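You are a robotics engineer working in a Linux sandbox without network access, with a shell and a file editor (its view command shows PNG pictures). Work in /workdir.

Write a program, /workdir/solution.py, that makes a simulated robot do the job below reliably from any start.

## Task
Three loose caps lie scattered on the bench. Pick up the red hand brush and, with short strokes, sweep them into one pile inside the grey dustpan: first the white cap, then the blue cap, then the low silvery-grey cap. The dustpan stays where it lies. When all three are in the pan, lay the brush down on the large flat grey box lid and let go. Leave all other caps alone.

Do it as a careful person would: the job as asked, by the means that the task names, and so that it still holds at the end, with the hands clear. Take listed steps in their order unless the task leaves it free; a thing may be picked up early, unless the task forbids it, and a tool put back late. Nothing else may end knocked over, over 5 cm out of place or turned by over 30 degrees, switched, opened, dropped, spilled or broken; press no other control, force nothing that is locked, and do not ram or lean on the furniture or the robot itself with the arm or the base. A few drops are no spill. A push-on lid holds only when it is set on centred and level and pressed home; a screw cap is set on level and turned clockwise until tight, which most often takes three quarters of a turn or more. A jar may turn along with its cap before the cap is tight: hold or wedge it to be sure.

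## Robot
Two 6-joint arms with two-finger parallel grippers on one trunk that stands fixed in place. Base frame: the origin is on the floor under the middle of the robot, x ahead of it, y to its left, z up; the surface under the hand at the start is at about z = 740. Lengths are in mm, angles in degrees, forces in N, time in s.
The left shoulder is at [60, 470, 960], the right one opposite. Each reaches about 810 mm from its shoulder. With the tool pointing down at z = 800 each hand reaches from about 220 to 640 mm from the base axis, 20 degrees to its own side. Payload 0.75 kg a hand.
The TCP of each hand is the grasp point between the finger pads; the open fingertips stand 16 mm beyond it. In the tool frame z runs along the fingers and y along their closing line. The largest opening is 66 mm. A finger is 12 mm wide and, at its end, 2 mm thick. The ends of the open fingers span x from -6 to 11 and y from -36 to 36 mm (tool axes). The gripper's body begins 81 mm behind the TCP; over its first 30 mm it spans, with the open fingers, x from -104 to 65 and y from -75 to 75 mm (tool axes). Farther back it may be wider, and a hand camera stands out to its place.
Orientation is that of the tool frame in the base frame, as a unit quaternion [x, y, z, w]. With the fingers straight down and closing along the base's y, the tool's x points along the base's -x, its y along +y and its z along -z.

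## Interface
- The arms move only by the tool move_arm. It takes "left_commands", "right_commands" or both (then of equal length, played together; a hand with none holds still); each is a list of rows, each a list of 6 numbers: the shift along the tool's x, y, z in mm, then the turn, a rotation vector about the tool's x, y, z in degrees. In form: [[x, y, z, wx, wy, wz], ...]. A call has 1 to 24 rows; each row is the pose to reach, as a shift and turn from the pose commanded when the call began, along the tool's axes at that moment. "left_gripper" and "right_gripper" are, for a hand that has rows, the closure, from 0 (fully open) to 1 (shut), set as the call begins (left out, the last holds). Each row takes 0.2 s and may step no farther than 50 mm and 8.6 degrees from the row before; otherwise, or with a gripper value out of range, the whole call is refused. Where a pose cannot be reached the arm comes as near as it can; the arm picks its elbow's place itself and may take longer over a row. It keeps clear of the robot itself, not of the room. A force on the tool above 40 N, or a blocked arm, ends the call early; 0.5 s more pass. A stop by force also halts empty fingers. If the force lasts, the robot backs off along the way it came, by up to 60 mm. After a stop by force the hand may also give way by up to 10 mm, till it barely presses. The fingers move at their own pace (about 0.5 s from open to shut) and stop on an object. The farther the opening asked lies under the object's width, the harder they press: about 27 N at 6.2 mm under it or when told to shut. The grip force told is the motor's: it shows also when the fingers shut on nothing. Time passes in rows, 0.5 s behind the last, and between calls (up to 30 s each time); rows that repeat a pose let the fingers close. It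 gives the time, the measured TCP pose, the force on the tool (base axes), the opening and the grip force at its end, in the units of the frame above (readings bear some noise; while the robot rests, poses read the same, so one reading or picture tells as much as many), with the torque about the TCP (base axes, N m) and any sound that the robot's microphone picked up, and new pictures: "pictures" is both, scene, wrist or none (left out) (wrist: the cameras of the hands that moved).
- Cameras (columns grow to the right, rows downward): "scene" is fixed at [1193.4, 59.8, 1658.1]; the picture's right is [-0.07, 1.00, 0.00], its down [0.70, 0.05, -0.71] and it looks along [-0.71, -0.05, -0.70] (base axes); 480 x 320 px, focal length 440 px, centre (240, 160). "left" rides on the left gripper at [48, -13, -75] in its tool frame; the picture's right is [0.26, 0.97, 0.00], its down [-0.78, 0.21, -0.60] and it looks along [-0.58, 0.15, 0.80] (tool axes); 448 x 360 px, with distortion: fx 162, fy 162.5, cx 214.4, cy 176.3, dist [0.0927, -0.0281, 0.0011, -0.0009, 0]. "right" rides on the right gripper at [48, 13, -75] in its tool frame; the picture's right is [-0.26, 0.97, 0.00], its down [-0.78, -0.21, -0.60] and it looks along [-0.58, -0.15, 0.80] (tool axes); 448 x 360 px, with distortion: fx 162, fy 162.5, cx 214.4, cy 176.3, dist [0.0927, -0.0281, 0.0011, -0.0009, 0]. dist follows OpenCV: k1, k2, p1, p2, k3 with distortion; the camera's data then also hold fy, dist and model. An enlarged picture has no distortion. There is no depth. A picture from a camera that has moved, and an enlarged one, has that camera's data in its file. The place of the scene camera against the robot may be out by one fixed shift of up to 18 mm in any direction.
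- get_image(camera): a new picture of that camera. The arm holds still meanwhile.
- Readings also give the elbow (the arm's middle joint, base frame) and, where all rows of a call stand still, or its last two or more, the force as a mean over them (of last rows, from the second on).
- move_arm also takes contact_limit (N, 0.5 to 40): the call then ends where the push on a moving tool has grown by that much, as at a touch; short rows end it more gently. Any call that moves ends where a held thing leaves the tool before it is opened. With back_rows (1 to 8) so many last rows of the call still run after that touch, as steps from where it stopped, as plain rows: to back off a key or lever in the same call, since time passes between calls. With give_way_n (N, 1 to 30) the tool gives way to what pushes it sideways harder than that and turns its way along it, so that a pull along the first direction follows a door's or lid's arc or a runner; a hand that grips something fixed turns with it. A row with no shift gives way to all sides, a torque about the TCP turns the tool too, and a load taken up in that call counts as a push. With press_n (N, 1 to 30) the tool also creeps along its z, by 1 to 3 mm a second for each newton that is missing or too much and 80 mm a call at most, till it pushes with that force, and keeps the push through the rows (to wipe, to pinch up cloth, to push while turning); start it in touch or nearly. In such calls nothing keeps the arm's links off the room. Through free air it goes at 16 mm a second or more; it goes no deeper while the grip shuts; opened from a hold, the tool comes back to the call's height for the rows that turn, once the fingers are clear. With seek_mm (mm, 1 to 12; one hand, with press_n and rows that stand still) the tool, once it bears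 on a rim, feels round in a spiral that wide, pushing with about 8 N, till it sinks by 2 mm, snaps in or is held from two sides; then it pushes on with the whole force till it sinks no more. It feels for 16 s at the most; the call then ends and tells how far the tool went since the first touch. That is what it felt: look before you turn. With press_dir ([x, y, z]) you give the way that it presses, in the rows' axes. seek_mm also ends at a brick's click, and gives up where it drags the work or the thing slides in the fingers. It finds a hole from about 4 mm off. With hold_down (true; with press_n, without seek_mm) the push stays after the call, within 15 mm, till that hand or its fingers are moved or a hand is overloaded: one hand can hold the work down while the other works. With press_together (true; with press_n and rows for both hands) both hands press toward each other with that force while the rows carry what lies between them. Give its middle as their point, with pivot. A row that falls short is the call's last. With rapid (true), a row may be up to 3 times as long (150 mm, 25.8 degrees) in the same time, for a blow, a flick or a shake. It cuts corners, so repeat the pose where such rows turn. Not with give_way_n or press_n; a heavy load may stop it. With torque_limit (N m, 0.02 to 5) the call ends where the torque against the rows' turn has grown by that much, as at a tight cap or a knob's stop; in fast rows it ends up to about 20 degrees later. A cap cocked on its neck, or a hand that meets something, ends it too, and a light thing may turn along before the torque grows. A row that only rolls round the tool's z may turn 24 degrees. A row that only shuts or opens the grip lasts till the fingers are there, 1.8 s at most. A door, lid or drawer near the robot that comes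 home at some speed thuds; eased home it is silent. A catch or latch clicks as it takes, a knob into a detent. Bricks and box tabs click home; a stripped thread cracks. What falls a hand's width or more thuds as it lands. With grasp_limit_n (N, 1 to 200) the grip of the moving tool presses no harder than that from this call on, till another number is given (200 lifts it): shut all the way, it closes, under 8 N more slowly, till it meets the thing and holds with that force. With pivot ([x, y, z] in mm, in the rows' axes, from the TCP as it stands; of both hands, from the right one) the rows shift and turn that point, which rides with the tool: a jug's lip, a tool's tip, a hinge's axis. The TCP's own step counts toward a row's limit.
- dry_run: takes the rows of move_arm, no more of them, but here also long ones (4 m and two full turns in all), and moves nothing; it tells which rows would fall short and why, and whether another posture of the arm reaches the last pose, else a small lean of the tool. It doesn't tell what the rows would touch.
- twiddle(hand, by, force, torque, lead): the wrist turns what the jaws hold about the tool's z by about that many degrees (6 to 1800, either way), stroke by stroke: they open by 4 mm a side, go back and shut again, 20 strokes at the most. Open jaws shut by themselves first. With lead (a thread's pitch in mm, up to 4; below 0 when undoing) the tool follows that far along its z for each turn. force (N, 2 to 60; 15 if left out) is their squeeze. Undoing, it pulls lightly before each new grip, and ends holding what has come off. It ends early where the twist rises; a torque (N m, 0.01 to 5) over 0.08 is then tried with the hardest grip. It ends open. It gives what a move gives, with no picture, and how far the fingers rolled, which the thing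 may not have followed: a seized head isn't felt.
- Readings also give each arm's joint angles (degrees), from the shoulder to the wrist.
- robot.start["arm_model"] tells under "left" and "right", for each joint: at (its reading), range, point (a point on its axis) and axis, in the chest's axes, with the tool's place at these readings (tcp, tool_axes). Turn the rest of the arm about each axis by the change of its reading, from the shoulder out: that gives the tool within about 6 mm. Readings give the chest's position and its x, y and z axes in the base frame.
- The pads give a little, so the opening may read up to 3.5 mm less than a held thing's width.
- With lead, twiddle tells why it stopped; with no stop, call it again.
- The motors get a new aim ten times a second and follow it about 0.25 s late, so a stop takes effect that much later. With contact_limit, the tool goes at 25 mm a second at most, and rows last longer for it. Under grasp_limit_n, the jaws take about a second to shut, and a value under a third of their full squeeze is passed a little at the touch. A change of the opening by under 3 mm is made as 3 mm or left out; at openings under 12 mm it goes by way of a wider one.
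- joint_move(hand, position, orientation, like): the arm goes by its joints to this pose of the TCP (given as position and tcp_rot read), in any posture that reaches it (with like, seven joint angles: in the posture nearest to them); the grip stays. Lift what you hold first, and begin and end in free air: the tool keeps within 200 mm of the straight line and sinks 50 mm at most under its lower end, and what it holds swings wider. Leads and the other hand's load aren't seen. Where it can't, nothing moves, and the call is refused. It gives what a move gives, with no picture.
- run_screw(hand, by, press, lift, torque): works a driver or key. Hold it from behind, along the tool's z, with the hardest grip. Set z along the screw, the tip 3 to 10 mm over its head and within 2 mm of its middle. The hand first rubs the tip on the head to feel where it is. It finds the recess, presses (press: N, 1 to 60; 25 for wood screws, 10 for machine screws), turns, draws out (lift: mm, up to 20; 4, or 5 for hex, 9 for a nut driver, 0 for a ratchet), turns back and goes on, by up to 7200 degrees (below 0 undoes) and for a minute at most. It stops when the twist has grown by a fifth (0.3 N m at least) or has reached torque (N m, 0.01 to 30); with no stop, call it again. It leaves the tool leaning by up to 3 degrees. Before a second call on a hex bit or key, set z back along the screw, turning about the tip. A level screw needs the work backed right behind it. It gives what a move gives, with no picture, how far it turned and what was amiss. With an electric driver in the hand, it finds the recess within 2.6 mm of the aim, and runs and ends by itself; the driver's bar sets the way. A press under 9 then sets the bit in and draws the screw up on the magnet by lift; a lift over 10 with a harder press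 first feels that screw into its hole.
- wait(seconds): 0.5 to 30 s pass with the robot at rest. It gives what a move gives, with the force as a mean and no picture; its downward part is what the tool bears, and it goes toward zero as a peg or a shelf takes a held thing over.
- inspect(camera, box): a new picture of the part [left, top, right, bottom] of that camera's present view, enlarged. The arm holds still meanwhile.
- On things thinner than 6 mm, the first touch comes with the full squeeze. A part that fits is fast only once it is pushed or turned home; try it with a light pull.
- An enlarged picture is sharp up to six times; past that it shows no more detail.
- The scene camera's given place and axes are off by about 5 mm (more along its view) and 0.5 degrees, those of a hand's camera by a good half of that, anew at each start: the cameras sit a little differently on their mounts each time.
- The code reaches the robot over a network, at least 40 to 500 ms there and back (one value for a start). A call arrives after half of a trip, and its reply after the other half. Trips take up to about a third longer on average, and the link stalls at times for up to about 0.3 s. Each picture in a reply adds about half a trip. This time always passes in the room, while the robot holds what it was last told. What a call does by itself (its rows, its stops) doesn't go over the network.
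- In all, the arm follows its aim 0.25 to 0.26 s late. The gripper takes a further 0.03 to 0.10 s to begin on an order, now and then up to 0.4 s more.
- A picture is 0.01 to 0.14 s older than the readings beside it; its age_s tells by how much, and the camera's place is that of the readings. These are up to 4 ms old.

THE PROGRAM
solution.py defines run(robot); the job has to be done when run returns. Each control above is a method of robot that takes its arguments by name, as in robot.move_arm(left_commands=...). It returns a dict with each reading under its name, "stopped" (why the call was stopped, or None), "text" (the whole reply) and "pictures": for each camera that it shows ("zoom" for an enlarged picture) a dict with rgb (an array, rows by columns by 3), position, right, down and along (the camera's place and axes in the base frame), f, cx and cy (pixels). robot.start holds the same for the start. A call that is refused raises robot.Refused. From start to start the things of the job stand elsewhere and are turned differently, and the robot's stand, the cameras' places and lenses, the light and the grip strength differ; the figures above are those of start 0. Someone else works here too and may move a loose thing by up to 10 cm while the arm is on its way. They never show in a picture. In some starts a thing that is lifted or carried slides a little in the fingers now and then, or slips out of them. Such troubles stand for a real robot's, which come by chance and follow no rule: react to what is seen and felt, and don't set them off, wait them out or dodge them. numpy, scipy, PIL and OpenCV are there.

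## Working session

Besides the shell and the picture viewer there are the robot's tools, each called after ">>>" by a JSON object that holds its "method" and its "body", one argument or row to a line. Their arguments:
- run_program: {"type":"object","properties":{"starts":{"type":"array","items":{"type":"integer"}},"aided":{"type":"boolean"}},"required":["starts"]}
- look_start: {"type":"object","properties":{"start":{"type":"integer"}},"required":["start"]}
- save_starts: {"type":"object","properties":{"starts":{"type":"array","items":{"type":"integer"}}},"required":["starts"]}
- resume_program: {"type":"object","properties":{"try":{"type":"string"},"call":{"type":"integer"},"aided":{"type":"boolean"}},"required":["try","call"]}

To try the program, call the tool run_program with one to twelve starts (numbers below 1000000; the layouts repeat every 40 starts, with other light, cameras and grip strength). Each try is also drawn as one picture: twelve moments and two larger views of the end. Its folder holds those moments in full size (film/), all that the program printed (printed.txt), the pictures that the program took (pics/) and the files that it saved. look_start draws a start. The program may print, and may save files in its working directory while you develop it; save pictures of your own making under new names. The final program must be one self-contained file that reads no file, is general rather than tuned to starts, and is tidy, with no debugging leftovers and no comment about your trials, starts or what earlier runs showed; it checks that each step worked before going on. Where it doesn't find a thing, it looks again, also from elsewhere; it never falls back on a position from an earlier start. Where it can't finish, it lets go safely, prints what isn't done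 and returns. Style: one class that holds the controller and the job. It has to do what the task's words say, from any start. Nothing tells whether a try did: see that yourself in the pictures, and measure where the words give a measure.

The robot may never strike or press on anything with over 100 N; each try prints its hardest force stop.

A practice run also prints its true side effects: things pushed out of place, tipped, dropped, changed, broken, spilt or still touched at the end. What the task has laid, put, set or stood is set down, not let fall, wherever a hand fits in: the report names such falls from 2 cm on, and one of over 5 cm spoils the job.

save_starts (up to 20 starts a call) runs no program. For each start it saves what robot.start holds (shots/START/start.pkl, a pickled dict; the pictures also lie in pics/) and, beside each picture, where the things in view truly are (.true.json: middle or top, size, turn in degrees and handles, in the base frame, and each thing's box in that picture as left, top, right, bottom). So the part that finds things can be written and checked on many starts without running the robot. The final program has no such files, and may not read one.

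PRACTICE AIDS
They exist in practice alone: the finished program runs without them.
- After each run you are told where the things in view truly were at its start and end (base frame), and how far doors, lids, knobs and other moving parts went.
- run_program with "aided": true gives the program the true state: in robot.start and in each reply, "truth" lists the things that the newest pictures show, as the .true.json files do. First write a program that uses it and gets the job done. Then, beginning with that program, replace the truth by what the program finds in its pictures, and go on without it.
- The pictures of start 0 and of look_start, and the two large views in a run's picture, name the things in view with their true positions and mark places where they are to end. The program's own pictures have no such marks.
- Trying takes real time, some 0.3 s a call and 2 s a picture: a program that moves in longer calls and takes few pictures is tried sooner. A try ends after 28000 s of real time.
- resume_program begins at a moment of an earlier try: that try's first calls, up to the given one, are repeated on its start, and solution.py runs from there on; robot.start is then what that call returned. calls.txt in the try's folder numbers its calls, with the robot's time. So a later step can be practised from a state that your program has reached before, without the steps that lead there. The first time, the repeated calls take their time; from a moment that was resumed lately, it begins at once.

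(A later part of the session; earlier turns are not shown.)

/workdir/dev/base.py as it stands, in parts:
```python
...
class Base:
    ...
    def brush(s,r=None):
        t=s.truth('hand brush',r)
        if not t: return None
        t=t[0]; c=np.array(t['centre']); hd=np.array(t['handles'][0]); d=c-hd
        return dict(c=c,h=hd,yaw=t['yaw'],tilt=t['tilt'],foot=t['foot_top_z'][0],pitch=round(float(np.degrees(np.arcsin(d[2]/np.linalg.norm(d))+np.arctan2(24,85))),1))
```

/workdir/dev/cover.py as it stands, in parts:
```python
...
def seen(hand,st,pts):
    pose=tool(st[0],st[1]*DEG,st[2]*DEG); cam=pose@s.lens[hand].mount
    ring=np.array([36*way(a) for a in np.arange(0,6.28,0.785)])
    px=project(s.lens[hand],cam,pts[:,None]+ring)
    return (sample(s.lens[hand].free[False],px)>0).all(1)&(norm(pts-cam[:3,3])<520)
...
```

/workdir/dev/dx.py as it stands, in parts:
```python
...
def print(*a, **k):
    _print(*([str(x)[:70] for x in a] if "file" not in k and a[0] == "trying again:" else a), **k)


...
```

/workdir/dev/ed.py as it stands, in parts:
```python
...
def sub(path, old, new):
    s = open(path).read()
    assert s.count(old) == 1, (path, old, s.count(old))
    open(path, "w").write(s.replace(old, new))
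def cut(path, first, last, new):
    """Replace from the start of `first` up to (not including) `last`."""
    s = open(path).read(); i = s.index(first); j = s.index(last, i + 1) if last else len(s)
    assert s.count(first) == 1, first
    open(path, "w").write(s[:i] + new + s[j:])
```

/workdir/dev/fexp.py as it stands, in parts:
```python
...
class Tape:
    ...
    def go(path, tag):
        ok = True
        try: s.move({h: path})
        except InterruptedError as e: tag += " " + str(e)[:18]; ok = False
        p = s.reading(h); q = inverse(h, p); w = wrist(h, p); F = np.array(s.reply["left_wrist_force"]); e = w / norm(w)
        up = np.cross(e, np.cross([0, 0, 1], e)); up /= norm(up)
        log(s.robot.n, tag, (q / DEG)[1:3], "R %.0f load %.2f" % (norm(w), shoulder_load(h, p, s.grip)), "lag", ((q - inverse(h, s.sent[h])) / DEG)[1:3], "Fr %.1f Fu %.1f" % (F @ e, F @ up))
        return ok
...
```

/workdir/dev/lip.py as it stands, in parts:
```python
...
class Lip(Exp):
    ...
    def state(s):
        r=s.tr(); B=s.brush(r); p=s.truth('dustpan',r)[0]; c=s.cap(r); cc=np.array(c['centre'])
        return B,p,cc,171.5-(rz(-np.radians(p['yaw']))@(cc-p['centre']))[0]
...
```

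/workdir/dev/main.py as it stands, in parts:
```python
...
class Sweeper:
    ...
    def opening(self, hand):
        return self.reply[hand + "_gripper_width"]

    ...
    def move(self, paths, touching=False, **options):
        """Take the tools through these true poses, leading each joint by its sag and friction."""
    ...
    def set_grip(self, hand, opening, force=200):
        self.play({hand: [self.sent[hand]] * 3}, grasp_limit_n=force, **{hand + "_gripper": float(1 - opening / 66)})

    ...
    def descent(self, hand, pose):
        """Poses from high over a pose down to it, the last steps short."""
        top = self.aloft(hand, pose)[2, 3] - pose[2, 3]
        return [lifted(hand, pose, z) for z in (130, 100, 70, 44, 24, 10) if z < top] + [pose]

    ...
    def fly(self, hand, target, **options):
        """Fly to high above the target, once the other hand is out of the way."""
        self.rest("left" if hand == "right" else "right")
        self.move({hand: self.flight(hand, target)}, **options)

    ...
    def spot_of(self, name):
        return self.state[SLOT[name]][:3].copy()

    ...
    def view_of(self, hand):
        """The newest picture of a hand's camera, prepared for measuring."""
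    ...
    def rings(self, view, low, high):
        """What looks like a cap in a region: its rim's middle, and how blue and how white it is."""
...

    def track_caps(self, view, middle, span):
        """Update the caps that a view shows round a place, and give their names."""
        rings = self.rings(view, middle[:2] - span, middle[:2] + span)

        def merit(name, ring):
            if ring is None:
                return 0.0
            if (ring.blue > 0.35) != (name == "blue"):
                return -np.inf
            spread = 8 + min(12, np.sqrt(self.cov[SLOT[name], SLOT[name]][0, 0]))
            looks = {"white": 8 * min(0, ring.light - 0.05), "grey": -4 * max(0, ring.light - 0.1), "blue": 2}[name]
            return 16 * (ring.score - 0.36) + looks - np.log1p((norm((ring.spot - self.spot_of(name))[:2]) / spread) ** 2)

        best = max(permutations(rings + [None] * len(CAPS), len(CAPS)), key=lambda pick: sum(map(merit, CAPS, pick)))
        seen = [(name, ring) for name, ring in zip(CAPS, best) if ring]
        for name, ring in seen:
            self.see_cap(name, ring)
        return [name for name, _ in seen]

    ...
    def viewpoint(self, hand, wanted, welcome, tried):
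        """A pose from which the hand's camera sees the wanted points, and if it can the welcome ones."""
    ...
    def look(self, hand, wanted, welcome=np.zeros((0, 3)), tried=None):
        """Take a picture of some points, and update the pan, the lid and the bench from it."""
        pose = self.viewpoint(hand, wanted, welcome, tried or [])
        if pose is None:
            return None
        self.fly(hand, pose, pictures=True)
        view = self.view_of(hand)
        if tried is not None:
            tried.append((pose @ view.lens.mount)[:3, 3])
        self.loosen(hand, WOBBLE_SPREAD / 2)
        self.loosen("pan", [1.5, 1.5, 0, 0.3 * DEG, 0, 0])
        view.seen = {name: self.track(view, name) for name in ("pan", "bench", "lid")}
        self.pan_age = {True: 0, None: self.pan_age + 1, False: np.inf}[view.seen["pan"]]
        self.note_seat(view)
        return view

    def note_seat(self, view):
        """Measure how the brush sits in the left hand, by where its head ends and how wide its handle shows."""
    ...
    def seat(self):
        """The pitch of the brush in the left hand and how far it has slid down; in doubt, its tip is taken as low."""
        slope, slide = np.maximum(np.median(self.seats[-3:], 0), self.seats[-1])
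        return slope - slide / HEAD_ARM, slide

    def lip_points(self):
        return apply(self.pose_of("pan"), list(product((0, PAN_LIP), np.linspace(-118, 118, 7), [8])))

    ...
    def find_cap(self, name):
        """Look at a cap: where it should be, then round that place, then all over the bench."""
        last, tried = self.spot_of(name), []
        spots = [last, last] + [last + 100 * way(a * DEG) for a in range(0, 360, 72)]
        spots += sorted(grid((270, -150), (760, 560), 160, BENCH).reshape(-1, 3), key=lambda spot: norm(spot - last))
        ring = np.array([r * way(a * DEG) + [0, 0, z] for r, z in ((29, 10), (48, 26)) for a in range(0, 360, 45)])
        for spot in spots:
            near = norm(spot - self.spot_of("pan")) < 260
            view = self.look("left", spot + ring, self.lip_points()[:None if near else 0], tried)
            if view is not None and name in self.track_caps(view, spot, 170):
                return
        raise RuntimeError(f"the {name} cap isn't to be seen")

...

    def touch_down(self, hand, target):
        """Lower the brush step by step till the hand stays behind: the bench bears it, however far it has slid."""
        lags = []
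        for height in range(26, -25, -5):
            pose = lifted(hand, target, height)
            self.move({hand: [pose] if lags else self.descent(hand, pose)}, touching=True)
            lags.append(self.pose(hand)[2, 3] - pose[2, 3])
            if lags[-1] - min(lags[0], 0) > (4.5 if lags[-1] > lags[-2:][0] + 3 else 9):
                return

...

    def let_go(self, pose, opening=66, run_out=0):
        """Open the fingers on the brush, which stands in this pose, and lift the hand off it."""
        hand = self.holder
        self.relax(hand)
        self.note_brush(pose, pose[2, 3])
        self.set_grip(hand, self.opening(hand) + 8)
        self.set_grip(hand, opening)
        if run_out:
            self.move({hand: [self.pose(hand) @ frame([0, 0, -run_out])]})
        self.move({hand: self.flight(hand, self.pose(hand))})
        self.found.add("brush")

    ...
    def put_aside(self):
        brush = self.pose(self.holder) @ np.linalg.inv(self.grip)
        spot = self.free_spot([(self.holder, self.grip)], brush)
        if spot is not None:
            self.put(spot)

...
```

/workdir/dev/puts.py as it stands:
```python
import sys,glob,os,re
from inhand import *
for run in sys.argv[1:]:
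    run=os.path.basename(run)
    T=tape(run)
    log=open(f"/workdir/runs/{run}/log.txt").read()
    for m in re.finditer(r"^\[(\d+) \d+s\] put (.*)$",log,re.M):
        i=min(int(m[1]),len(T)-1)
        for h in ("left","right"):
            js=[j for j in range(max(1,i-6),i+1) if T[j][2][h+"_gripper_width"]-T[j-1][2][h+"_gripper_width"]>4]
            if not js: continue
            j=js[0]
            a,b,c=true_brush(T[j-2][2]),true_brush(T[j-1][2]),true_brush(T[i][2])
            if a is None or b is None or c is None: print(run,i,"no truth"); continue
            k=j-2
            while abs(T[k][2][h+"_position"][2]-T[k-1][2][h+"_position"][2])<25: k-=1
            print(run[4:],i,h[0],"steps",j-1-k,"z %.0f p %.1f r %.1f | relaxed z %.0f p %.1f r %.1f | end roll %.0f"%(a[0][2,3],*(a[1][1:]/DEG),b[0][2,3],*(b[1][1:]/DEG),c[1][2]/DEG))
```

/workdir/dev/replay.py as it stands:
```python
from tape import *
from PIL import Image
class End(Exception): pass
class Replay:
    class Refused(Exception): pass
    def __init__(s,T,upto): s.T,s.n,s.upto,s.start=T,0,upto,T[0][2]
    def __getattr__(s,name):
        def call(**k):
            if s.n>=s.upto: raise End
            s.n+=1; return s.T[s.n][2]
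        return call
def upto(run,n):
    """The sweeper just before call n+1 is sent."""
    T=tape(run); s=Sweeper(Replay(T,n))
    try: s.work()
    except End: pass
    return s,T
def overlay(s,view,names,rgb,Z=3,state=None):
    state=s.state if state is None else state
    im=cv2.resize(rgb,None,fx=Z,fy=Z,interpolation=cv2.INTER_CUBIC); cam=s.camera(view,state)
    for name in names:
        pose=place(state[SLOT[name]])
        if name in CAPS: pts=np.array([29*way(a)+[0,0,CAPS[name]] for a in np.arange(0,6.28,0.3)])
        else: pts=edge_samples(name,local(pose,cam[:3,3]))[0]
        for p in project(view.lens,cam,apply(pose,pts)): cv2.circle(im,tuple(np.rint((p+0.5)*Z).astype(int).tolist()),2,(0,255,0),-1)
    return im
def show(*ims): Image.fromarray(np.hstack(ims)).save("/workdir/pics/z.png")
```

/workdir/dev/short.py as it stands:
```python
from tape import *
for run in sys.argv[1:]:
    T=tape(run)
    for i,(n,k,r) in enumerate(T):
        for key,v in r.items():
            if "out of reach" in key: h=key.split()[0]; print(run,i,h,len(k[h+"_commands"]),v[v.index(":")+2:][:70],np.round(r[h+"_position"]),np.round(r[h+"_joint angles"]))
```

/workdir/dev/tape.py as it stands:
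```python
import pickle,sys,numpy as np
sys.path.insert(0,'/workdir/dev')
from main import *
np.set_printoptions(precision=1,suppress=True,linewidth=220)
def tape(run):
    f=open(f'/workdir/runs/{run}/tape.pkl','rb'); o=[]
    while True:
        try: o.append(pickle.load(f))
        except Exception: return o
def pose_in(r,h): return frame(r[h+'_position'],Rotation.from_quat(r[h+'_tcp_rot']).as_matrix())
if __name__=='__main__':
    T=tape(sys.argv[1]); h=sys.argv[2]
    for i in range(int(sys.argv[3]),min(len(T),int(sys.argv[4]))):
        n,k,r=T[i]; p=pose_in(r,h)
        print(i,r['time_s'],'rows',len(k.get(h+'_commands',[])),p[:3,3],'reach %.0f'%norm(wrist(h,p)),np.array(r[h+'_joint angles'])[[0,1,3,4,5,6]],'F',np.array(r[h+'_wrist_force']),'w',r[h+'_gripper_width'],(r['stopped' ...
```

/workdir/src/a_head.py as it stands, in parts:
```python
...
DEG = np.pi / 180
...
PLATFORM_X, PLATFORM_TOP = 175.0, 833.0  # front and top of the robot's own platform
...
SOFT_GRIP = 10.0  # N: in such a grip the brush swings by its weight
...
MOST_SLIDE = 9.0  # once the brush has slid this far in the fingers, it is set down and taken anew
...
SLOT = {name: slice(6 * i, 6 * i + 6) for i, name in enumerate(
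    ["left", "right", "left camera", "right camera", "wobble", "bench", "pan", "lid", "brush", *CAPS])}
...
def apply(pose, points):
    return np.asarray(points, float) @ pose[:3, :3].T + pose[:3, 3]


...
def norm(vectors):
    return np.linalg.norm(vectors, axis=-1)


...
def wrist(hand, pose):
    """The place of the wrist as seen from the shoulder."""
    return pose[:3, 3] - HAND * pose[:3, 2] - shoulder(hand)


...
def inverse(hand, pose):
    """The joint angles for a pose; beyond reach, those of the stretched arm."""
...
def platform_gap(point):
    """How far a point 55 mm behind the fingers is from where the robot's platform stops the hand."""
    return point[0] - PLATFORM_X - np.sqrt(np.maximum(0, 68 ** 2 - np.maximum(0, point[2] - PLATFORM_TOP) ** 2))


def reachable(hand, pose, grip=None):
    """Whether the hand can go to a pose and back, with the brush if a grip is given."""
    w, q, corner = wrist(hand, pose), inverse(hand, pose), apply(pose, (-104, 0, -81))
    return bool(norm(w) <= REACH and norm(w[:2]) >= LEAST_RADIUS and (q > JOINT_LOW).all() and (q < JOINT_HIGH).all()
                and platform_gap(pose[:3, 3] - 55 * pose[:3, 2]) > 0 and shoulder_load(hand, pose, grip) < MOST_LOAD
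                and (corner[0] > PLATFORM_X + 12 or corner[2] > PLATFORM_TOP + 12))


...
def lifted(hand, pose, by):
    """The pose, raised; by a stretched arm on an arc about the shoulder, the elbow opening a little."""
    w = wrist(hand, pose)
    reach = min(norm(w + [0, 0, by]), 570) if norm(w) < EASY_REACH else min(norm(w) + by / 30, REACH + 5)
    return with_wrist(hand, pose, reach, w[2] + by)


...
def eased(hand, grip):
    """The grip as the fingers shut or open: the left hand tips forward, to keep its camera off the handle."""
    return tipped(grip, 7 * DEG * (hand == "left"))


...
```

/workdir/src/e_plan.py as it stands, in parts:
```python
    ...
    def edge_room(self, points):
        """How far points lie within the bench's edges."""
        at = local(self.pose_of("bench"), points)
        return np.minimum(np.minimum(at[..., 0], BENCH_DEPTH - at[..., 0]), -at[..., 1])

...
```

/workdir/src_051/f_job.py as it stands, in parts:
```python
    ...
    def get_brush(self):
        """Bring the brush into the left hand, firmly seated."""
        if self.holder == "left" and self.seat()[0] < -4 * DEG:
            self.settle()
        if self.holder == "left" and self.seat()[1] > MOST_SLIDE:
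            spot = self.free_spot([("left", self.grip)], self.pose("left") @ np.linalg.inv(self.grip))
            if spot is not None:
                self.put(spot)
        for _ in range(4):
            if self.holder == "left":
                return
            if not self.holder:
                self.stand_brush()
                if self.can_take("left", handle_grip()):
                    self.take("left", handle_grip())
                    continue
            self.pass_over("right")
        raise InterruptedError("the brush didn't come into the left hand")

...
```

View /tmp/m.png

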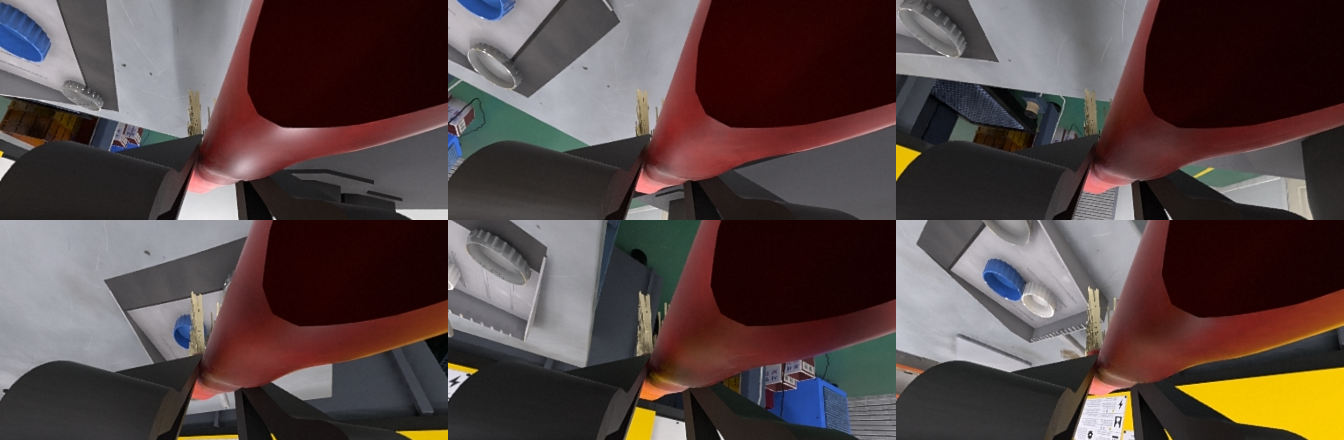

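```bash
cd /workdir && cat src/e_plan.py; cd dev; OMP_NUM_THREADS=1 timeout 500 python3 - <<'EOF'
from replay import *
s,T=upto("053_start265",234)
print("edge room",s.edge_room(np.array([519+7,495-5,757.])), s.state[SLOT["bench"]], s.spot_of("grey"))
v=s.view_of("left"); s.edge_room=lambda p:10
for r in s.rings(v,np.array([350,300]),np.array([650,600])): print(r.spot,r.score,r.blue,r.light)
EOF
```

```text
    # ---------------------------------------------------------------- planning

    def terrain(self, without=()):
        """The heights of the things on the bench, cell by cell, and the room round them at each level."""
        height = np.zeros(CELLS, np.uint8)

        def paint(image, pose, x0, x1, y0, y1, value):
            corners = apply(pose, [(x0, y0, 0), (x1, y0, 0), (x1, y1, 0), (x0, y1, 0)])[:, :2]
            cv2.fillConvexPoly(image, np.rint((corners - CORNER)[:, ::-1] / CELL * 16).astype(np.int32), value, shift=4)

        pan, caps = self.pose_of("pan"), np.zeros(CELLS, np.uint8)
        paint(height, self.pose_of("lid"), -LID_HALF[0], LID_HALF[0], -LID_HALF[1], LID_HALF[1], int(LID_HEIGHT))
        for depth, side in product(range(0, 170, 7), (1, -1)):
            paint(height, pan, depth, PAN_DEPTH, 119.5 * side, 121.5 * side, int(8 + 0.27 * depth))
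        paint(height, pan, PAN_DEPTH - 3, PAN_DEPTH, -PAN_HALF, PAN_HALF, 51)
        paint(height, pan, PAN_DEPTH, PAN_LENGTH, -12, 12, 64)
        for name in CAPS.keys() - set(without):
            middle = np.rint((self.spot_of(name)[:2] - CORNER)[::-1] / CELL).astype(int).tolist()
            for image in [height] + [caps] * (name in self.swept):
                cv2.circle(image, middle, int(CAP_RADIUS / CELL), 26 if image is height else 1, -1)

        def room(blocked):
            return CELL * (np.minimum(cv2.distanceTransform(np.uint8(~blocked), cv2.DIST_L2, 5).ravel(), 400) - 0.5)

        floor = np.zeros(CELLS, np.uint8)
        paint(floor, pan, 0, PAN_DEPTH, -PAN_HALF, PAN_HALF, 1)
        return Record(height=height.ravel(), room=np.array([room(height > level) for level in LEVELS]),
                      outside=room((height > 0) | (floor > 0)), inside=room((height > 0) & (caps == 0)))

    def edge_room(self, points):
        """How far points lie within the bench's edges."""
        at = local(self.pose_of("bench"), points)
        return np.minimum(np.minimum(at[..., 0], BENCH_DEPTH - at[..., 0]), -at[..., 1])

    def brush_room(self, land, spots, direction, height, hand="left"):
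        """For each hold and each place of the cap: how much room the brush has; negative out of reach."""
        grip, cells = GRIP[hand], cells_at(spots)
        body = body_points(grip, WIDTH[hand])
        x, y = spots[:, :2].T.astype(np.float32)
        far = self.spot_of("bench")[0] + BENCH_DEPTH + 20
        rooms = []
        for hold in HOLDS:
            brush = brush_at_cap(direction, hold, height)
            points, pose = apply(brush, body[:, :3]), brush @ grip
            levels, high = level_at(points[:, 2]), points[:, 2] > BENCH + 25
            room = np.minimum(x + np.float32((points[:, 0] - body[:, 3])[high].min() - PLATFORM_X - 4),
                              np.float32(far - points[:, 0].max()) - x)
            for level, offset, radius in zip(levels.tolist(), cell_offsets(points).tolist(), body[:, 3].tolist()):
                if level < len(LEVELS) - 1:
                    np.minimum(room, land.room[level].take(cells + offset, mode="clip") - radius, out=room)
            (wx, wy, wz), (zx, zy, zz) = wrist(hand, pose).tolist(), pose[:3, 2].tolist()
            radius = np.maximum(np.hypot(x + wx, y + wy), 1)
            ex, ey = (x + wx) / radius, (y + wy) / radius
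            slant = np.minimum(np.hypot(radius, wz) / 604, 1)
            droop = np.arccos(slant) - np.arctan2(wz, radius)
            bend = -(ex * zx + ey * zy) * np.sin(droop) - zz * np.cos(droop)
            room = np.minimum(room, 2 * np.minimum(float(np.sqrt(REACH ** 2 - wz ** 2)) - radius,
                                                   x + float(platform_gap(pose[:3, 3] - 55 * pose[:3, 2]))))
            room = np.minimum(room, 100 * (MOST_LOAD - shoulder_load(hand, pose, grip, x, y)))
            hx, hy = brush[:2, 0].tolist()
            easy = (bend > 0.22) & (radius > LEAST_RADIUS + 5) & (ex * hx + ey * hy > -0.85)
            rooms.append(np.where(easy & (hand == "left" or hold[3] == 0), room, -1))
        return np.array(rooms)

    def cap_room(self, land, spots, turn):
        """How much room a cap has at these places when it moves at this angle to the way into the pan."""
        deep = local(self.pose_of("pan"), spots)[..., 0] > PAN_LIP + 20
        room = np.where(deep | (abs(turn) < 50 * DEG), land.inside[cells_at(spots)], land.outside[cells_at(spots)])
        room = np.minimum(room - CAP_RADIUS, self.edge_room(spots) - 8)
        for name in self.swept:
            room = np.where(norm(spots - self.spot_of(name)) < 2 * CAP_RADIUS - 14, -1, room)
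        return room

    @staticmethod
    def price(brush_room, cap_room, start, end, turn):
        """The price of strokes from start to end (in the pan's frame), for each hold."""
        side, along, pitch, roll = HOLDS.T[..., None]
        length = norm(end - start)
        mouth = (abs(end[:, 1]) < PAN_HALF) & (end[:, 0] < PAN_DEPTH) & (abs(turn) < 50 * DEG)
        mounts = mouth & (start[:, 0] < OVER_LIP) & (end[:, 0] > -38)
        mounting = np.where(end[:, 0] < -12, np.inf, 1 + (start[:, 0] < -55) + 6 * turn ** 2)
        awkward = 0.9 * roll ** 2 + 0.15 * (along < 50) + 0.35 * (along > 100) + 1.2 * (pitch - 3 * DEG)
        awkward += (along == DIPPED) * (3 + 0.5 * abs(side))
        unfit = 14 * roll ** 2 + 1.5 * (along < 50) + 8 * (pitch - 3 * DEG) + 1e3 * (along == DIPPED)
        return (np.float32(awkward) + crowding(brush_room) + np.float32(unfit) * mounts
                + np.float32(1 + length / 200 + 0.4 * (length / 140) ** 2 + crowding(cap_room) + np.where(mounts, mounting, 0)))

    def pile_price(self, spots):
        """The price of leaving the next cap at these places: low where it adds well to the pile."""
        depth, side, _ = np.moveaxis(local(self.pose_of("pan"), spots), -1, 0)
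        inside = (depth > PAN_LIP + CAP_RADIUS) & (depth < PAN_DEPTH - CAP_RADIUS) & (abs(side) < PAN_HALF - CAP_RADIUS)
        if not self.swept:
            return np.where(inside, (depth - 145) ** 2 / 350 + side ** 2 / 700, np.inf)
        apart = np.array([np.maximum(0, norm(spots - self.spot_of(name)) - 2 * CAP_RADIUS) for name in self.swept])
        price = apart.min(0) ** 2 / 90 + apart.max(0) ** 2 / 300 + np.maximum(0, 90 - depth) ** 2 / 120
        if len(self.swept) == 1:
            price += np.maximum(0, 125 - depth) ** 2 / 900
        return np.where(inside, price, np.inf)

    def chart(self, name, land):
        """The price of the cheapest way to the pile from every place, on a 10 mm grid in the pan's frame."""
        pan = self.pose_of("pan")
        nodes = grid((-950, -950), (951, 951), 10, 0)
        world = apply(pan, nodes) * [1, 1, 0] + [0, 0, BENCH]
        used = (self.cap_room(land, world, 0) > 0) & (world[..., 1] > -300) & (norm(world - shoulder("left")) < 960)
        rows, columns = np.nonzero(used)
        number = np.full(used.shape, len(rows))
        number[used] = np.arange(len(rows))
        nodes, spots, costs, targets = nodes[used], world[used], [], []
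        steps = [(a, b) for a, b in product(range(-4, 5), repeat=2) if sorted((abs(a), abs(b))) in
                 ([0, 1], [1, 4], [1, 2], [1, 1])]
        for a, b in steps:
            turn, step = np.arctan2(b, a), 10 * np.array([a, b, 0])
            direction = self.state[SLOT["pan"]][3] + turn
            brush = np.pad(self.brush_room(land, spots, direction, CAPS[name]), ((0, 0), (0, 1)))
            cap = np.append(self.cap_room(land, spots, turn), 0)
            run = np.minimum(brush[:, :-1], self.brush_room(land, spots - RUN_UP * way(direction), direction, CAPS[name]))
            run[DRAGS], path = brush[DRAGS, :-1], np.inf
            for count in range(1, int((LONGEST + 5) / norm(step)) + 1):
                target = number[np.clip(rows + count * a, 0, 190), np.clip(columns + count * b, 0, 190)]
                run, path = np.minimum(run, brush[:, target]), np.minimum(path, cap[target])
                if count * norm(step) > 19:
                    costs.append(self.price(run, path, nodes, nodes + count * step, turn).min(0))
                    targets.append(target)
        costs, targets = np.array(costs), np.array(targets)
        values = np.full(used.shape, 1e3, np.float32)
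        values[used] = np.minimum(self.pile_price(spots), 1e3)
        for _ in range(60):
            risky = values + 0.1 * np.minimum(cv2.dilate(values, np.ones((3, 3))) - values, 20)
            better = np.minimum(values[used], (costs + np.append(risky[used], np.inf)[targets]).min(0))
            if (values[used] - better).max() < 1e-3:
                break
            values[used] = better
        return Record(name=name, values=risky, pan=pan, things=self.landmarks(name))

    def landmarks(self, name):
        others = [self.spot_of(other) for other in (*CAPS, "lid") if other != name]
        return np.vstack([others, apply(self.pose_of("pan"), [(0, 120, 0), (0, -120, 0), (PAN_LENGTH, 0, 0)])])

    def next_stroke(self, name):
        """The best next stroke for a cap, or None if none is of use."""
        hand, land, cap, pan = self.holder, self.terrain([name]), self.spot_of(name), self.pose_of("pan")
        if not self.route or self.route.name != name or norm(self.route.things - self.landmarks(name)).max() > 10:
            self.route = self.chart(name, land)
        lengths = np.arange(0, LONGEST + 1, 5)
        start, options = np.repeat(local(pan, cap)[None], len(lengths), 0), []
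        for turn in np.arange(-23, 25) * 7.5 * DEG:
            direction = self.state[SLOT["pan"]][3] + turn
            ends = cap + lengths[:, None] * way(direction)
            gap = (-CAP_RADIUS - start[0, 0]) / max(np.cos(turn), 0.1)
            inward = abs(turn) < 50 * DEG and start[0, 0] < OVER_LIP
            flicks = inward and gap < LIP_GAP + 10 and abs(start[0, 1]) < PAN_HALF
            run_ups = np.array([max(RUN_UP, -FLICK_FROM - gap) if flicks else RUN_UP, RUN_UP])
            spots = np.vstack([cap - run_ups[:, None] * way(direction), ends])
            room = self.brush_room(land, spots, direction, CAPS[name], hand)
            room[DRAGS, :2] = room[DRAGS, 2:3]
            run = np.minimum.accumulate(room[:, 1:], 1)[:, 1:]
            path = self.cap_room(land, ends, turn)
            path = np.minimum.accumulate(np.where((lengths < 20) & (path > path[0] - 0.5), np.maximum(path, 12), path))
            after = np.minimum(self.value_at(ends), self.pile_price(ends))
            if hand == "right":
                after = np.minimum(after, 200) + np.maximum(0, from_shoulder("left", ends) - EASY_SWEEP + 30) / 5
            price = self.price(run, path, start, local(pan, ends), turn) + after + 1.5 * flicks * (room[:, :1] < 8)
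            price += self.doubts[:, None]
            price[:, lengths < 15] = np.inf
            for h, k in zip(*np.unravel_index(np.argsort(price, None)[:4], price.shape)):
                options.append(Record(price=price[h, k], direction=direction, hold=HOLDS[h], length=lengths[k], gap=gap,
                                      run_up=0 if DRAGS[h] else run_ups[int(room[h, 0] < 8)], start=cap, drags=DRAGS[h],
                                      mounts=inward and gap < lengths[k] and self.in_pan(ends[k], OVER_LIP)))
        for stroke in sorted(options, key=lambda option: option.price):
            if stroke.price >= min(self.pile_price(cap) - 0.5, 500):
                break
            ends = [self.stroke_pose(name, stroke, at) for at in (-stroke.run_up, stroke.length)]
            if all(reachable(hand, tipped(pose, slack), self.grip) for pose in ends for slack in (0, 3 * DEG)):
                return stroke
        return None

    def learn(self, stroke, cap):
        """Make the place that a stroke began at as dear as it proved to be, and doubt a hold that missed the cap."""
        nodes = apply(self.route.pan, grid((-950, -950), (951, 951), 10, 0))
        near = norm((nodes - stroke.start)[..., :2]) < 11
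        if self.holder == "left":
            self.route.values[near] = np.maximum(self.route.values[near], stroke.price)
        missed = norm(cap - stroke.start) < min(0.4 * stroke.length, 12) and not stroke.mounts
        missed |= stroke.mounts and stroke.gap < LIP_GAP + 10 and not self.in_pan(cap, OVER_LIP)
        alike = (HOLDS[:, 2:] == stroke.hold[2:]).sum(1) + (HOLDS[:, 1] == stroke.hold[1])
        self.doubts = self.doubts + alike ** 2 / 6 if missed else self.doubts / 2

    def value_at(self, spots):
        """The chart's price at these places; a dead end next door counts as dear, not as endless."""
        at = local(self.route.pan, spots)[:, 1::-1] / 10 + 95
        corners = np.floor(at).astype(int)[:, None] + np.array(list(product((0, 1), repeat=2)))
        values = self.route.values[corners[..., 1].clip(0, 190), corners[..., 0].clip(0, 190)]
        weights = np.prod(1 - abs(at[:, None] - corners), -1)
        return (np.minimum(values, values.min(1, keepdims=True) + 25) * weights).sum(1)

    def in_pan(self, spot, least):
        depth, side, _ = local(self.pose_of("pan"), spot)
        return bool(least < depth < PAN_DEPTH and abs(side) < PAN_HALF)

    def free_spot(self, grips, near, margin=20):
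        """A pose in which the brush stands clear on the bench and can be held by each (hand, grip).

        Its bristles keep the margin from the bench's edges.
        """
        land, options = self.terrain(), []
        spots = grid((260, -260), (700, 560), 20, BENCH).reshape(-1, 3)
        body = np.vstack([body_points(grip, 66) for _, grip in grips])
        for heading in np.arange(0, 360, 15) * DEG:
            points = spots[:, None] + body[:, :3] @ rot_z(heading).T
            levels = level_at(points[0, :, 2])
            room = np.where(levels == 0, land.outside[cells_at(points)], land.room[levels, cells_at(points)])
            room = (np.minimum(room, points[..., 0] - PLATFORM_X) - body[:, 3]).min(1)
            edge = self.edge_room(points[:, levels == 0]).min(1)
            room = np.minimum(room, edge - margin)
            price = 2 * crowding(room - 10) + np.maximum(0, 70 - room) / 30 + np.maximum(0, 100 - edge) / 25
            price += norm(spots - near[:3, 3]) / 250 + abs(wrap(heading - np.arctan2(near[1, 0], near[0, 0]))) / 2
            options += [(p, frame(spot, rot_z(heading))) for p, spot in zip(price, spots) if np.isfinite(p)]
        for _, pose in sorted(options, key=lambda option: option[0]):
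            if all(reachable(hand, shifted(pose @ held, 12 * way(a * DEG)), grip) for hand, grip in grips
                   for held in (grip, eased(hand, grip)) for a in range(0, 360, 90)):
                return pose
        return None
trying again: the brush isn't where it was
trying again: the brush left the hand
edge room 105.80336746654372 [204.  602.3 739.9  -0.    0.    0. ] [432.8 422.8 740. ]
[529.9 492.4 758. ] 0.5514499 -0.060010433 -0.5045681
```

```bash
cd /workdir/dev && python3 puts.py ../runs/053_* ../runs/051_* | grep " r steps" | awk '($5<5)||($9>2.5)||($9<-2.5)||($11>2.5)||($11<-2.5)'; python3 inhand.py 053_start257 left 231 236 | sed -E 's/ +/ /g' | cut -d'|' -f1 | cut -c1-130; python3 tape.py 053_start257 left 231 236 | sed -E 's/ +/ /g'; python3 tape.py 053_start257 left 253 262 | sed -E 's/ +/ /g';  python3 inhand.py 053_start257 left 253 262 | sed -E 's/ +/ /g' | cut -d'|' -f1
```

```text
start266 167 r steps 3 z 780 p 0.9 r 0.0 | relaxed z 779 p 1.0 r 0.1 | end roll 0
start275 30 r steps 6 z 741 p -3.9 r -0.0 | relaxed z 741 p -3.3 r -1.1 | end roll -0
start215 219 r steps 8 z 758 p 0.0 r 4.0 | relaxed z 758 p 0.0 r 4.0 | end roll 0
231 719s brush [376.9 252.7 758. ] pitch roll [ -0. -90.] 
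232 724s brush [376.9 252.7 758. ] pitch roll [ -0. -90.] 
233 726s brush [375.3 250.4 758. ] pitch roll [ 0. -90.] 
234 727s brush [366.4 241.9 758. ] pitch roll [ 0. -90.] 
235 729s brush [366.4 241.9 758. ] pitch roll [ 0. -90.] 
231 719.2 rows 2 [384.1 111.6 977.3] reach 522 [49.3 24. 72.4 -3.5 81.2 62.4] F [-10.6 13.7 -4.1] w 65.6 
232 723.6 rows 18 [355.5 160.2 876.4] reach 505 [ 34.1 37. 78.4 27. 91.5 -46.9] F [-5. 2.2 3.3] w 43.6 
233 726.0 rows 9 [341.6 153.6 777.1] reach 490 [ 35.7 46. 83.2 28.4 78.1 -52.9] F [ 2.3 -2.5 21.7] w 40.7 
234 727.4 rows 3 [340.2 154.8 772.2] reach 490 [ 35.7 46.5 83.4 28.3 77.7 -53.8] F [ 0.6 -0.4 18. ] w 0.0 
235 729.0 rows 3 [336.9 153.3 772.8] reach 490 [ 36.1 46.5 83.3 28.3 78.2 -53.4] F [-11.1 4.8 20.6] w 65.0 
253 786.4 rows 9 [336.1 277.6 974.7] reach 393 [ 36.4 -3.1 110.3 -2.8 70.9 20.2] F [ 0.4 -0.1 6.3] w 65.8 
254 790.5 rows 16 [293.5 107.5 867.1] reach 436 [ 58.4 21.2 99.2 -3.1 57.2 146.8] F [-5.6 12. 2.4] w 43.8 
255 792.7 rows 8 [290.1 111.5 760.8] reach 419 [ 58.4 33.1 103.7 -3.5 41.2 147. ] F [ 1.8 -2.5 5.6] w 43.8 
256 795.1 rows 3 [289.4 112. 759.4] reach 419 [ 58.4 33.3 103.8 -3.5 41.2 147. ] F [ 0.8 -0.7 5.7] w 22.4 
257 798.3 rows 13 [ 295. 110.9 1098.7] reach 541 [ 58.2 13.7 64.6 -3.1 99.8 146.4] F [ -9.6 14.1 -13.1] w 21.8 
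258 799.5 rows 3 [ 295.3 110.1 1099. ] reach 542 [ 58.2 13.9 64.3 -3.1 99.9 146.4] F [ -9.8 14.3 -12.3] w 21.6 
259 805.0 rows 24 [ 239.3 180.4 1080.3] reach 525 [ 53.6 15.3 71. 9.4 122.6 22.5] F [-0.7 -1.5 1.9] w 21.6 
260 807.4 rows 6 [ 315. 249.2 1059.5] reach 512 [ 52.4 18.3 75.8 -23.8 123. -30.8] F [-1.9 0.5 1.7] w 21.6 
261 811.5 rows 22 [342.1 128.3 897.3] reach 542 [ 56.5 40.9 64.3 -13.9 102.2 -20. ] F [ 6.5 -10.2 2.9] w 0.0 stopped in row 16 
253 786s brush [358. 233.4 758. ] pitch roll [ -0. -90.] 
254 790s brush [358. 233.4 758. ] pitch roll [ -0. -90.] 
255 793s brush [358. 233.4 758. ] pitch roll [ -0. -90.] 
256 795s brush [356. 232.5 758. ] pitch roll [ 0. -90.] 
257 798s brush [351.9 111.9 971.3] pitch roll [82.7 56.9] 
258 800s brush [351.9 110.9 971.1] pitch roll [82.1 57. ] 
259 805s brush [161.9 170.6 970.9] pitch roll [61.4 83.6] 
260 807s brush [273.2 223.2 932.4] pitch roll [ 82.4 -26.3] 
261 812s brush [301.9 152.9 758. ] pitch roll [ 0. 90.] 
```

```bash
cd /workdir/dev && python3 tape.py 053_start257 left 289 312 | sed -E 's/ +/ /g' | cut -c1-120; python3 short.py 053_start257 | cut -c1-260 | head -5; python3 tape.py 053_start266 right 159 166 | sed -E 's/ +/ /g'
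```

```text
289 888.2 rows 10 [400.7 245.7 974.5] reach 453 [35. 9.6 94.3 -3.6 73.9 48.6] F [-10.7 7.9 -2.5] w 65.5 
290 892.0 rows 15 [425.9 79.8 864.7] reach 538 [ 47.9 40.6 65.8 -3.2 71.7 160.1] F [-12.4 16.3 -0.3] w 43.4 
291 894.2 rows 8 [428.2 73.8 757.5] reach 535 [ 48.2 51.3 67.4 -3.5 59.6 160.8] F [-1.1 1.5 5. ] w 43.4 
292 896.6 rows 3 [426.2 73.1 756. ] reach 535 [ 48.4 51.5 67.3 -3.4 59.7 160.5] F [-7.4 9.2 4.8] w 21.8 
293 899.8 rows 13 [ 376. 130.9 1098.7] reach 569 [ 48.4 22.3 51.6 -3.3 104.3 160. ] F [-12.6 14.1 -12.3] w 21.8 
294 901.0 rows 3 [ 377. 130.2 1098.5] reach 570 [ 48.4 22.8 50.9 -3.4 104.7 160.2] F [-11.6 13.3 -11.5] w 21.6 
295 906.4 rows 24 [ 338.9 146.1 1086.6] reach 580 [ 51. 28.9 45. -4.4 123. -2.7] F [-11.2 14.6 -9.4] w 21.6 
296 911.0 rows 20 [ 523.1 0.3 1068.2] reach 589 [ 53.5 41.1 38.4 -31.5 63.4 -139.5] F [-14.5 19.2 -7.4] w 21.7 
297 916.0 rows 23 [328.6 32.5 841.6] reach 412 [ 71.2 29.4 105.7 -73.3 36.2 -70.3] F [ 1.1 -2.2 5.5] w 21.7 
298 916.9 rows 0 [326.4 36.8 838.2] reach 411 [ 71.2 29.4 105.8 -70.8 36.6 -73.7] F [ 1.2 -0.2 -6.5] w 21.7 
299 922.3 rows 24 [ 260.7 181.6 1090. ] reach 527 [ 63.1 14.2 70.2 -16.2 119.6 -31.2] F [ -8. 14.4 -11. ] w 21.6 
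300 927.7 rows 24 [ 360.8 111.6 1096.3] reach 563 [ 50.2 20.8 54.6 -0.5 100.2 133.9] F [-12.7 13. -12.8] w 21.6 
301 929.1 rows 4 [ 379.2 128.7 1096.9] reach 571 [ 48.4 23.4 50.2 -3.4 104.7 160.2] F [-15.2 16.1 -14.7] w 21.6 
302 930.3 rows 3 [ 379.4 128.8 1097. ] reach 571 [ 48.3 23.5 50.1 -3.5 104.8 160.3] F [-14.2 15.5 -13.5] w 21.6 
303 935.7 rows 24 [ 337.1 145. 1086.2] reach 579 [ 51.1 28.5 45.6 -3.8 122.5 -2.1] F [-14.9 19.8 -13.7] w 21.6 
304 940.3 rows 20 [ 521.6 -0. 1067.4] reach 588 [ 53.6 41. 38.6 -31.1 63.3 -139.6] F [-16.1 23.3 -9.9] w 21.6 
305 945.3 rows 23 [323.7 32.5 841.7] reach 409 [ 71.8 29.1 106.2 -73.5 36.4 -69.5] F [ 1.2 -2.2 4. ] w 21.7 
306 946.2 rows 0 [321.3 36.6 837.7] reach 409 [ 71.8 29.2 106.2 -70.9 36.8 -73.1] F [ 1.6 -1.9 -7.4] w 21.7 
307 951.6 rows 24 [ 254.7 181.5 1092.5] reach 527 [ 63.9 13.7 70.5 -16.1 120.1 -30.5] F [ -8. 14. -10.5] w 21.6 
308 957.0 rows 24 [ 359.6 109.9 1096. ] reach 563 [ 50.4 20.8 54.6 -0.3 99.9 134.1] F [-14.2 16.3 -14.1] w 21.6 
309 958.4 rows 4 [ 379.4 129. 1096.6] reach 571 [ 48.3 23.3 50.5 -3.4 104.5 160.1] F [-14.8 16.3 -14.2] w 21.6 
310 959.6 rows 3 [ 379.7 129.2 1096.7] reach 571 [ 48.3 23.3 50.4 -3.4 104.6 160.2] F [-10.4 11.1 -7.9] w 21.6 
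311 965.0 rows 24 [ 336.4 146.9 1086.7] reach 578 [ 50.9 28.1 46.3 -3.8 122.4 -2.3] F [-13.3 15.9 -11.9] w 21.6 
053_start257 297 left 23 the arm would meet the robot's body; short by 6.0 mm and 0.0 degrees) [329.  32. 842.] [ 71.  29.   0. 106. -73.  36. -70.]
053_start257 305 left 23 the arm would meet the robot's body; short by 7.0 mm and 0.0 degrees) [324.  32. 842.] [ 72.  29.   0. 106. -74.  36. -70.]
053_start257 313 left 23 the arm would meet the robot's body; short by 5.0 mm and 0.0 degrees) [326.  31. 841.] [ 72.  30.   0. 106. -74.  36. -69.]
053_start257 321 left 23 the arm would meet the robot's body; short by 6.0 mm and 0.0 degrees) [325.  33. 841.] [ 72.  29.   0. 106. -74.  36. -70.]
159 497.6 rows 24 [ 538.2 -161.8 897.3] reach 585 [ 33. 50.7 40.7 -0.5 88.8 -39. ] F [-23.2 -13.5 -4.8] w 33.9 
160 499.4 rows 5 [ 567.5 -210.5 892.9] reach 587 [ 27.2 51.6 39.7 -0.3 89.3 -80.2] F [9.9 5.8 1.7] w 33.9 
161 500.9 rows 5 [ 575.1 -207.4 835.7] reach 584 [ 27.2 55.9 42.4 -0.7 81.8 -80.5] F [5.1 1.7 4.1] w 33.9 
162 501.9 rows 2 [ 576. -205.4 831.3] reach 585 [ 27.2 56.8 41.5 -0.3 81.9 -80.5] F [-28. -14.9 -2.3] w 33.9 
163 502.9 rows 2 [ 580.3 -204.1 829.8] reach 585 [ 27.3 57.1 41.3 -0.6 80.7 -80.5] F [5.4 2.2 3.6] w 33.9 
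164 503.7 rows 1 [ 580.1 -204.1 829.2] reach 585 [ 27.3 57.1 41.3 -0.6 80.7 -80.5] F [16.1 6.9 -0.4] w 33.9 
165 504.9 rows 3 [ 579.9 -204.1 829.4] reach 585 [ 27.3 57.1 41.3 -0.6 80.8 -80.5] F [-14.9 -8.1 -2.6] w 41.7 
```

```bash
cd /workdir/dev && python3 - <<'EOF'
from tape import *
T=tape("053_start257"); r=T[297][2]; p=pose_in(r,"left")
print(p[:3,:3].round(2).tolist()); print(r["text"][:420])
for pt in [(0,0,-55),(-104,0,-81),(65,0,-81),(0,75,-81),(0,-75,-81),(-104,75,-81),(-104,-75,-81),(0,0,-200)]: print(pt,apply(p,pt))
print(r["left_elbow"], r["right_position"], platform_gap(p[:3,3]-55*p[:3,2]))
EOF
for r in ../runs/05[1-3]_*; do python3 short.py $(basename $r) 2>/dev/null; done | cut -c1-200 | grep -v start257 | head
```

```text
[[0.65, -0.34, 0.68], [-0.25, -0.94, -0.24], [0.72, -0.01, -0.69]]
time_s: 916.0
left_position: [328.6, 32.5, 841.6]
left_tcp_rot: [0.905, -0.163, 0.387, 0.064]
left_wrist_force: [1.1, -2.2, 5.5]
left_moment: [0.1, -0.3, 0.29]
left_gripper_width: 21.7
left_gripper_force: 23.3
left_joint angles: [71.2, 29.4, 0.0, 105.7, -73.3, 36.2, -70.3]
left_elbow: [124.0, 282.0, 1192.0]
left hand out of reach, approached as far as the arm can: row 22 (row 22: the arm would meet the robot's body; 
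(0, 0, -55) [291.2  45.8 879.7]
(-104, 0, -81) [206.2  77.7 822.6]
(65, 0, -81) [315.6  36.1 944.6]
(0, 75, -81) [247.7 -18.3 896.9]
(0, -75, -81) [299.4 122.5 898.4]
(-104, 75, -81) [180.4   7.3 821.8]
(-104, -75, -81) [232.1 148.1 823.4]
(0, 0, -200) [192.6  80.9 980. ]
[124.0, 282.0, 1192.0] [332.8, -537.4, 1102.2] 66.74121585242847
051_start218 87 right 16 the arm would meet the robot's body; short by 1.0 mm and 8.0 degrees) [284. -54. 760.] [ 74.  48.   0.  81. -34.  66.  30.]
051_start218 91 right 2 the arm would meet the robot's body; short by 29.0 mm and 0.0 degrees) [285. -50. 766.] [ 74.  48.   0.  80. -34.  68.  28.]
052_start0 97 left 12 the arm would meet the robot's body; short by 5.0 mm and 8.0 degrees) [218. 230. 827.] [ 57.  -3.   0. 150.  -1.  10.   2.]
```

```bash
cd /workdir/dev && python3 - <<'EOF'
from tape import *
T=tape("053_start265"); seen={}
for n,k,r in T[:12]:
    for t in r.get("truth",[]): seen[(t["name"],tuple(np.round(t["centre"]).astype(int)//20))]=(np.round(t["centre"]).astype(int).tolist(),np.round(t["size"]).astype(int).tolist())
for k,v in seen.items(): print(k[0],v)
EOF
cat ed.py; grep -n "def \|wrap" dbg.py | head -20
```

```text
A, B, C, D, E, F = ("/workdir/src/%s.py" % n for n in "a_head b_move c_see d_look e_plan f_job".split())
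def sub(path, old, new):
    s = open(path).read()
    assert s.count(old) == 1, (path, old, s.count(old))
    open(path, "w").write(s.replace(old, new))
def cut(path, first, last, new):
    """Replace from the start of `first` up to (not including) `last`."""
    s = open(path).read(); i = s.index(first); j = s.index(last, i + 1) if last else len(s)
    assert s.count(first) == 1, first
    open(path, "w").write(s[:i] + new + s[j:])
9:def log(*a):
14:    def __init__(s, robot):
20:    def note(s, r):
23:    def __getattr__(s, name):
24:        def call(**k):
32:def true_of(truth, name, near):
42:def err(self, name):
45:    if name not in CAPS: o += f"/{wrap(v[3]) / DEG:.0f}"
49:        if name not in CAPS: o += f"/{wrap((v[3] - t[1]) * (2 if name == 'lid' else 1)) / DEG / (2 if name == 'lid' else 1):.1f}"
53:def traced(name, after=None):
56:    def outer(self, *a, **k):
66:def stroke_text(self, st, name):
69:    return (f"{name} at {at} dir {wrap(st.direction) / DEG:.0f} turn {wrap(st.direction - self.state[SLOT['pan']][3]) / DEG:.0f} L {st.length} hold {(st.hold / [1, 1, DEG, DEG]).round()}"
73:def seat_text(self):
77:def cap_text(self, r, name):
84:def swept_text(self, r, name, st):
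106:def print(*a, **k):
110:def run(robot):Traceback (most recent call last):
  File "<stdin>", line 4, in <module>
KeyError: 'size'
```

```bash
cd /workdir/dev && python3 - <<'EOF'
from tape import *
T=tape("053_start265"); seen={}
for n,k,r in T[:12]:
    for t in r.get("truth",[]): seen[(t["name"],tuple(np.round(t["centre"]).astype(int)//20))]=(np.round(t["centre"]).astype(int).tolist())
print("; ".join(f"{k[0]} {v}" for k,v in seen.items()))
EOF
sed -n 92,105p dbg.py | cut -c1-220
```

```text
hand brush [320, -291, 779]; ribbed cap [614, 99, 753]; dustpan [604, 387, 772]; ribbed cap [400, 110, 753]; short-shot cap [293, 202, 748]; packing box lid [590, -190, 749]; marker pen [490, -550, 749]; sponge [590, -540, 756]; mould release spray button [835, -465, 929]; mould cleaner spray button [850, -95, 929]; right bench drawer [333, -300, 616]; spare wear plate [780, -220, 751]; ink pad [795, -355, 748]; brass mould brush [698, -534, 749]
traced("put", lambda self, r, pose: err(self, "brush"))
traced("check_brush", lambda self, r, hand: f"{hand} {r} " + err(self, "brush"))
traced("search_brush", lambda self, r, *a: self.dbg)
traced("find_brush", lambda self, r: err(self, "brush"))
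traced("find_pan", lambda self, r, hand: err(self, "pan"))
traced("find_lid", lambda self, r: err(self, "lid"))
traced("find_cap", cap_text)
traced("next_stroke", stroke_text)
traced("sweep_stroke", swept_text)
traced("look", lambda self, r, hand, *a, **k: f"{hand} {r.seen if r else None}")
traced("track_caps", lambda self, r, *a: r)


_print = print
```

```bash
cd /workdir/dev && cp -r ../src ../src_053 && python3 - <<'EOF'
from ed import *
cut(F,"    def touch_down(self, hand, target):","    def let_go(",'''    def touch_down(self, target):
        """Lower the right hand step by step till it stays behind: the bench bears the brush."""
        lags = []
        for height in range(11, -25, -5):
            pose = lifted("right", target, height)
            self.move({"right": [pose] if lags else self.descent("right", pose)}, touching=True)
            lags.append(self.pose("right")[2, 3] - pose[2, 3])
            if len(lags) > 1 and lags[-1] - min(lags[0], 0) > (4.5 if lags[-1] > lags[-2] + 3 else 9):
                return

    def ease_down(self, target):
        """Lower the left hand till the brush, which lands tip first and swings in a soft grip, shows level."""
        height = 10 + self.seat()[1]
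        self.move({"left": self.descent("left", lifted("left", target, 2 * height + 10))}, touching=True)
        self.set_grip("left", 0, SOFT_GRIP)
        for _ in range(6):
            self.move({"left": [lifted("left", target, height)] * 2}, touching=True, pictures=True)
            self.seats = []
            self.note_seat(self.view_of("left"))
            pitch = self.seat()[0] - np.arcsin((self.pose("left") @ np.linalg.inv(self.grip))[2, 0])
            if -1.5 * DEG < pitch < 2 * DEG:
                return
            height -= min(140 * pitch, 12) if pitch > 0 else -4

    def put(self, pose):
        """Stand the brush on its bristles in this pose, and let go."""
        target = pose @ eased(self.holder, self.grip)
        self.fly(self.holder, target)
        (self.ease_down if self.holder == "left" else self.touch_down)(target)
        self.let_go(pose)

''')
sub(F,"self.set_grip(hand, self.opening(hand) + 8)","self.set_grip(hand, self.opening(hand) + 5)")
sub(A,'''    w, q, corner = wrist(hand, pose), inverse(hand, pose), apply(pose, (-104, 0, -81))
''','''    w, q, corners = wrist(hand, pose), inverse(hand, pose), apply(pose, [(-104, 60, -81), (-104, -60, -81)])
''')
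sub(A,"and (corner[0] > PLATFORM_X + 12 or corner[2] > PLATFORM_TOP + 12))","and ((corners[:, 0] > PLATFORM_X + 20) | (corners[:, 2] > PLATFORM_TOP + 12)).all())")
sub(D,'''        pose = self.viewpoint(hand, wanted, welcome, tried or [])
''','''        if self.holder == "left" and self.seat()[1] > MOST_SLIDE:
            self.put_aside()
        pose = self.viewpoint(hand, wanted, welcome, tried or [])
''')
sub(D,'''    def track_caps(self, view, middle, span):
        """Update the caps that a view shows round a place, and give their names."""
        rings = self.rings(view, middle[:2] - span, middle[:2] + span)
''','''    def track_caps(self, view, middle, lost):
        """Update the caps that a view shows round a place, and give their names; a lost cap may be anywhere."""
        rings = self.rings(view, middle[:2] - 170, middle[:2] + 170)
''')
sub(D,'''            return 16 * (ring.score - 0.36) + looks - np.log1p((norm((ring.spot - self.spot_of(name))[:2]) / spread) ** 2)
''','''            strayed = np.log1p((norm((ring.spot - self.spot_of(name))[:2]) / spread) ** 2)
            return 16 * (ring.score - 0.36) + looks - (min(strayed, 2.2) if name == lost else strayed)
''')
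sub(D,'''        for spot in spots:
            near = norm(spot - self.spot_of("pan")) < 260
            view = self.look("left", spot + ring, self.lip_points()[:None if near else 0], tried)
            if view is not None and name in self.track_caps(view, spot, 170):
                return
''','''        for count, spot in enumerate(spots):
            near = norm(spot - self.spot_of("pan")) < 260
            view = self.look("left", spot + ring, self.lip_points()[:None if near else 0], tried)
            if view is not None and name in self.track_caps(view, spot, name if count else None):
                if not count or norm(self.spot_of(name) - spot) < 40:
                    return
                spots.insert(count + 1, self.spot_of(name))
''')
EOF
sed -n 106,130p dbg.py | cut -c1-200; cat ../build.sh
```

```text
def print(*a, **k):
    _print(*([str(x)[:70] for x in a] if "file" not in k and a[0] == "trying again:" else a), **k)


def run(robot):
    t = time.time(); s = Sweeper(Tape(robot)); s.robot.me = s
    try:
        s.work()
    except Exception:
        log(traceback.format_exc()); print("CRASH", traceback.format_exc().splitlines()[-3:])
    print(f"calls {s.robot.n} swept {len(s.swept)} laid {s.laid} wall {time.time() - t:.0f}")
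#!/bin/bash
cd /workdir/src; cat a_head.py b_move.py c_see.py d_look.py e_plan.py f_job.py > ../dev/main.py
if [ -n "$1" ]; then cat ../dev/main.py "../dev/$1.py" > ../solution.py; else cp ../dev/main.py ../solution.py; fi
python3 -m py_compile ../solution.py; wc -l ../dev/main.py
```

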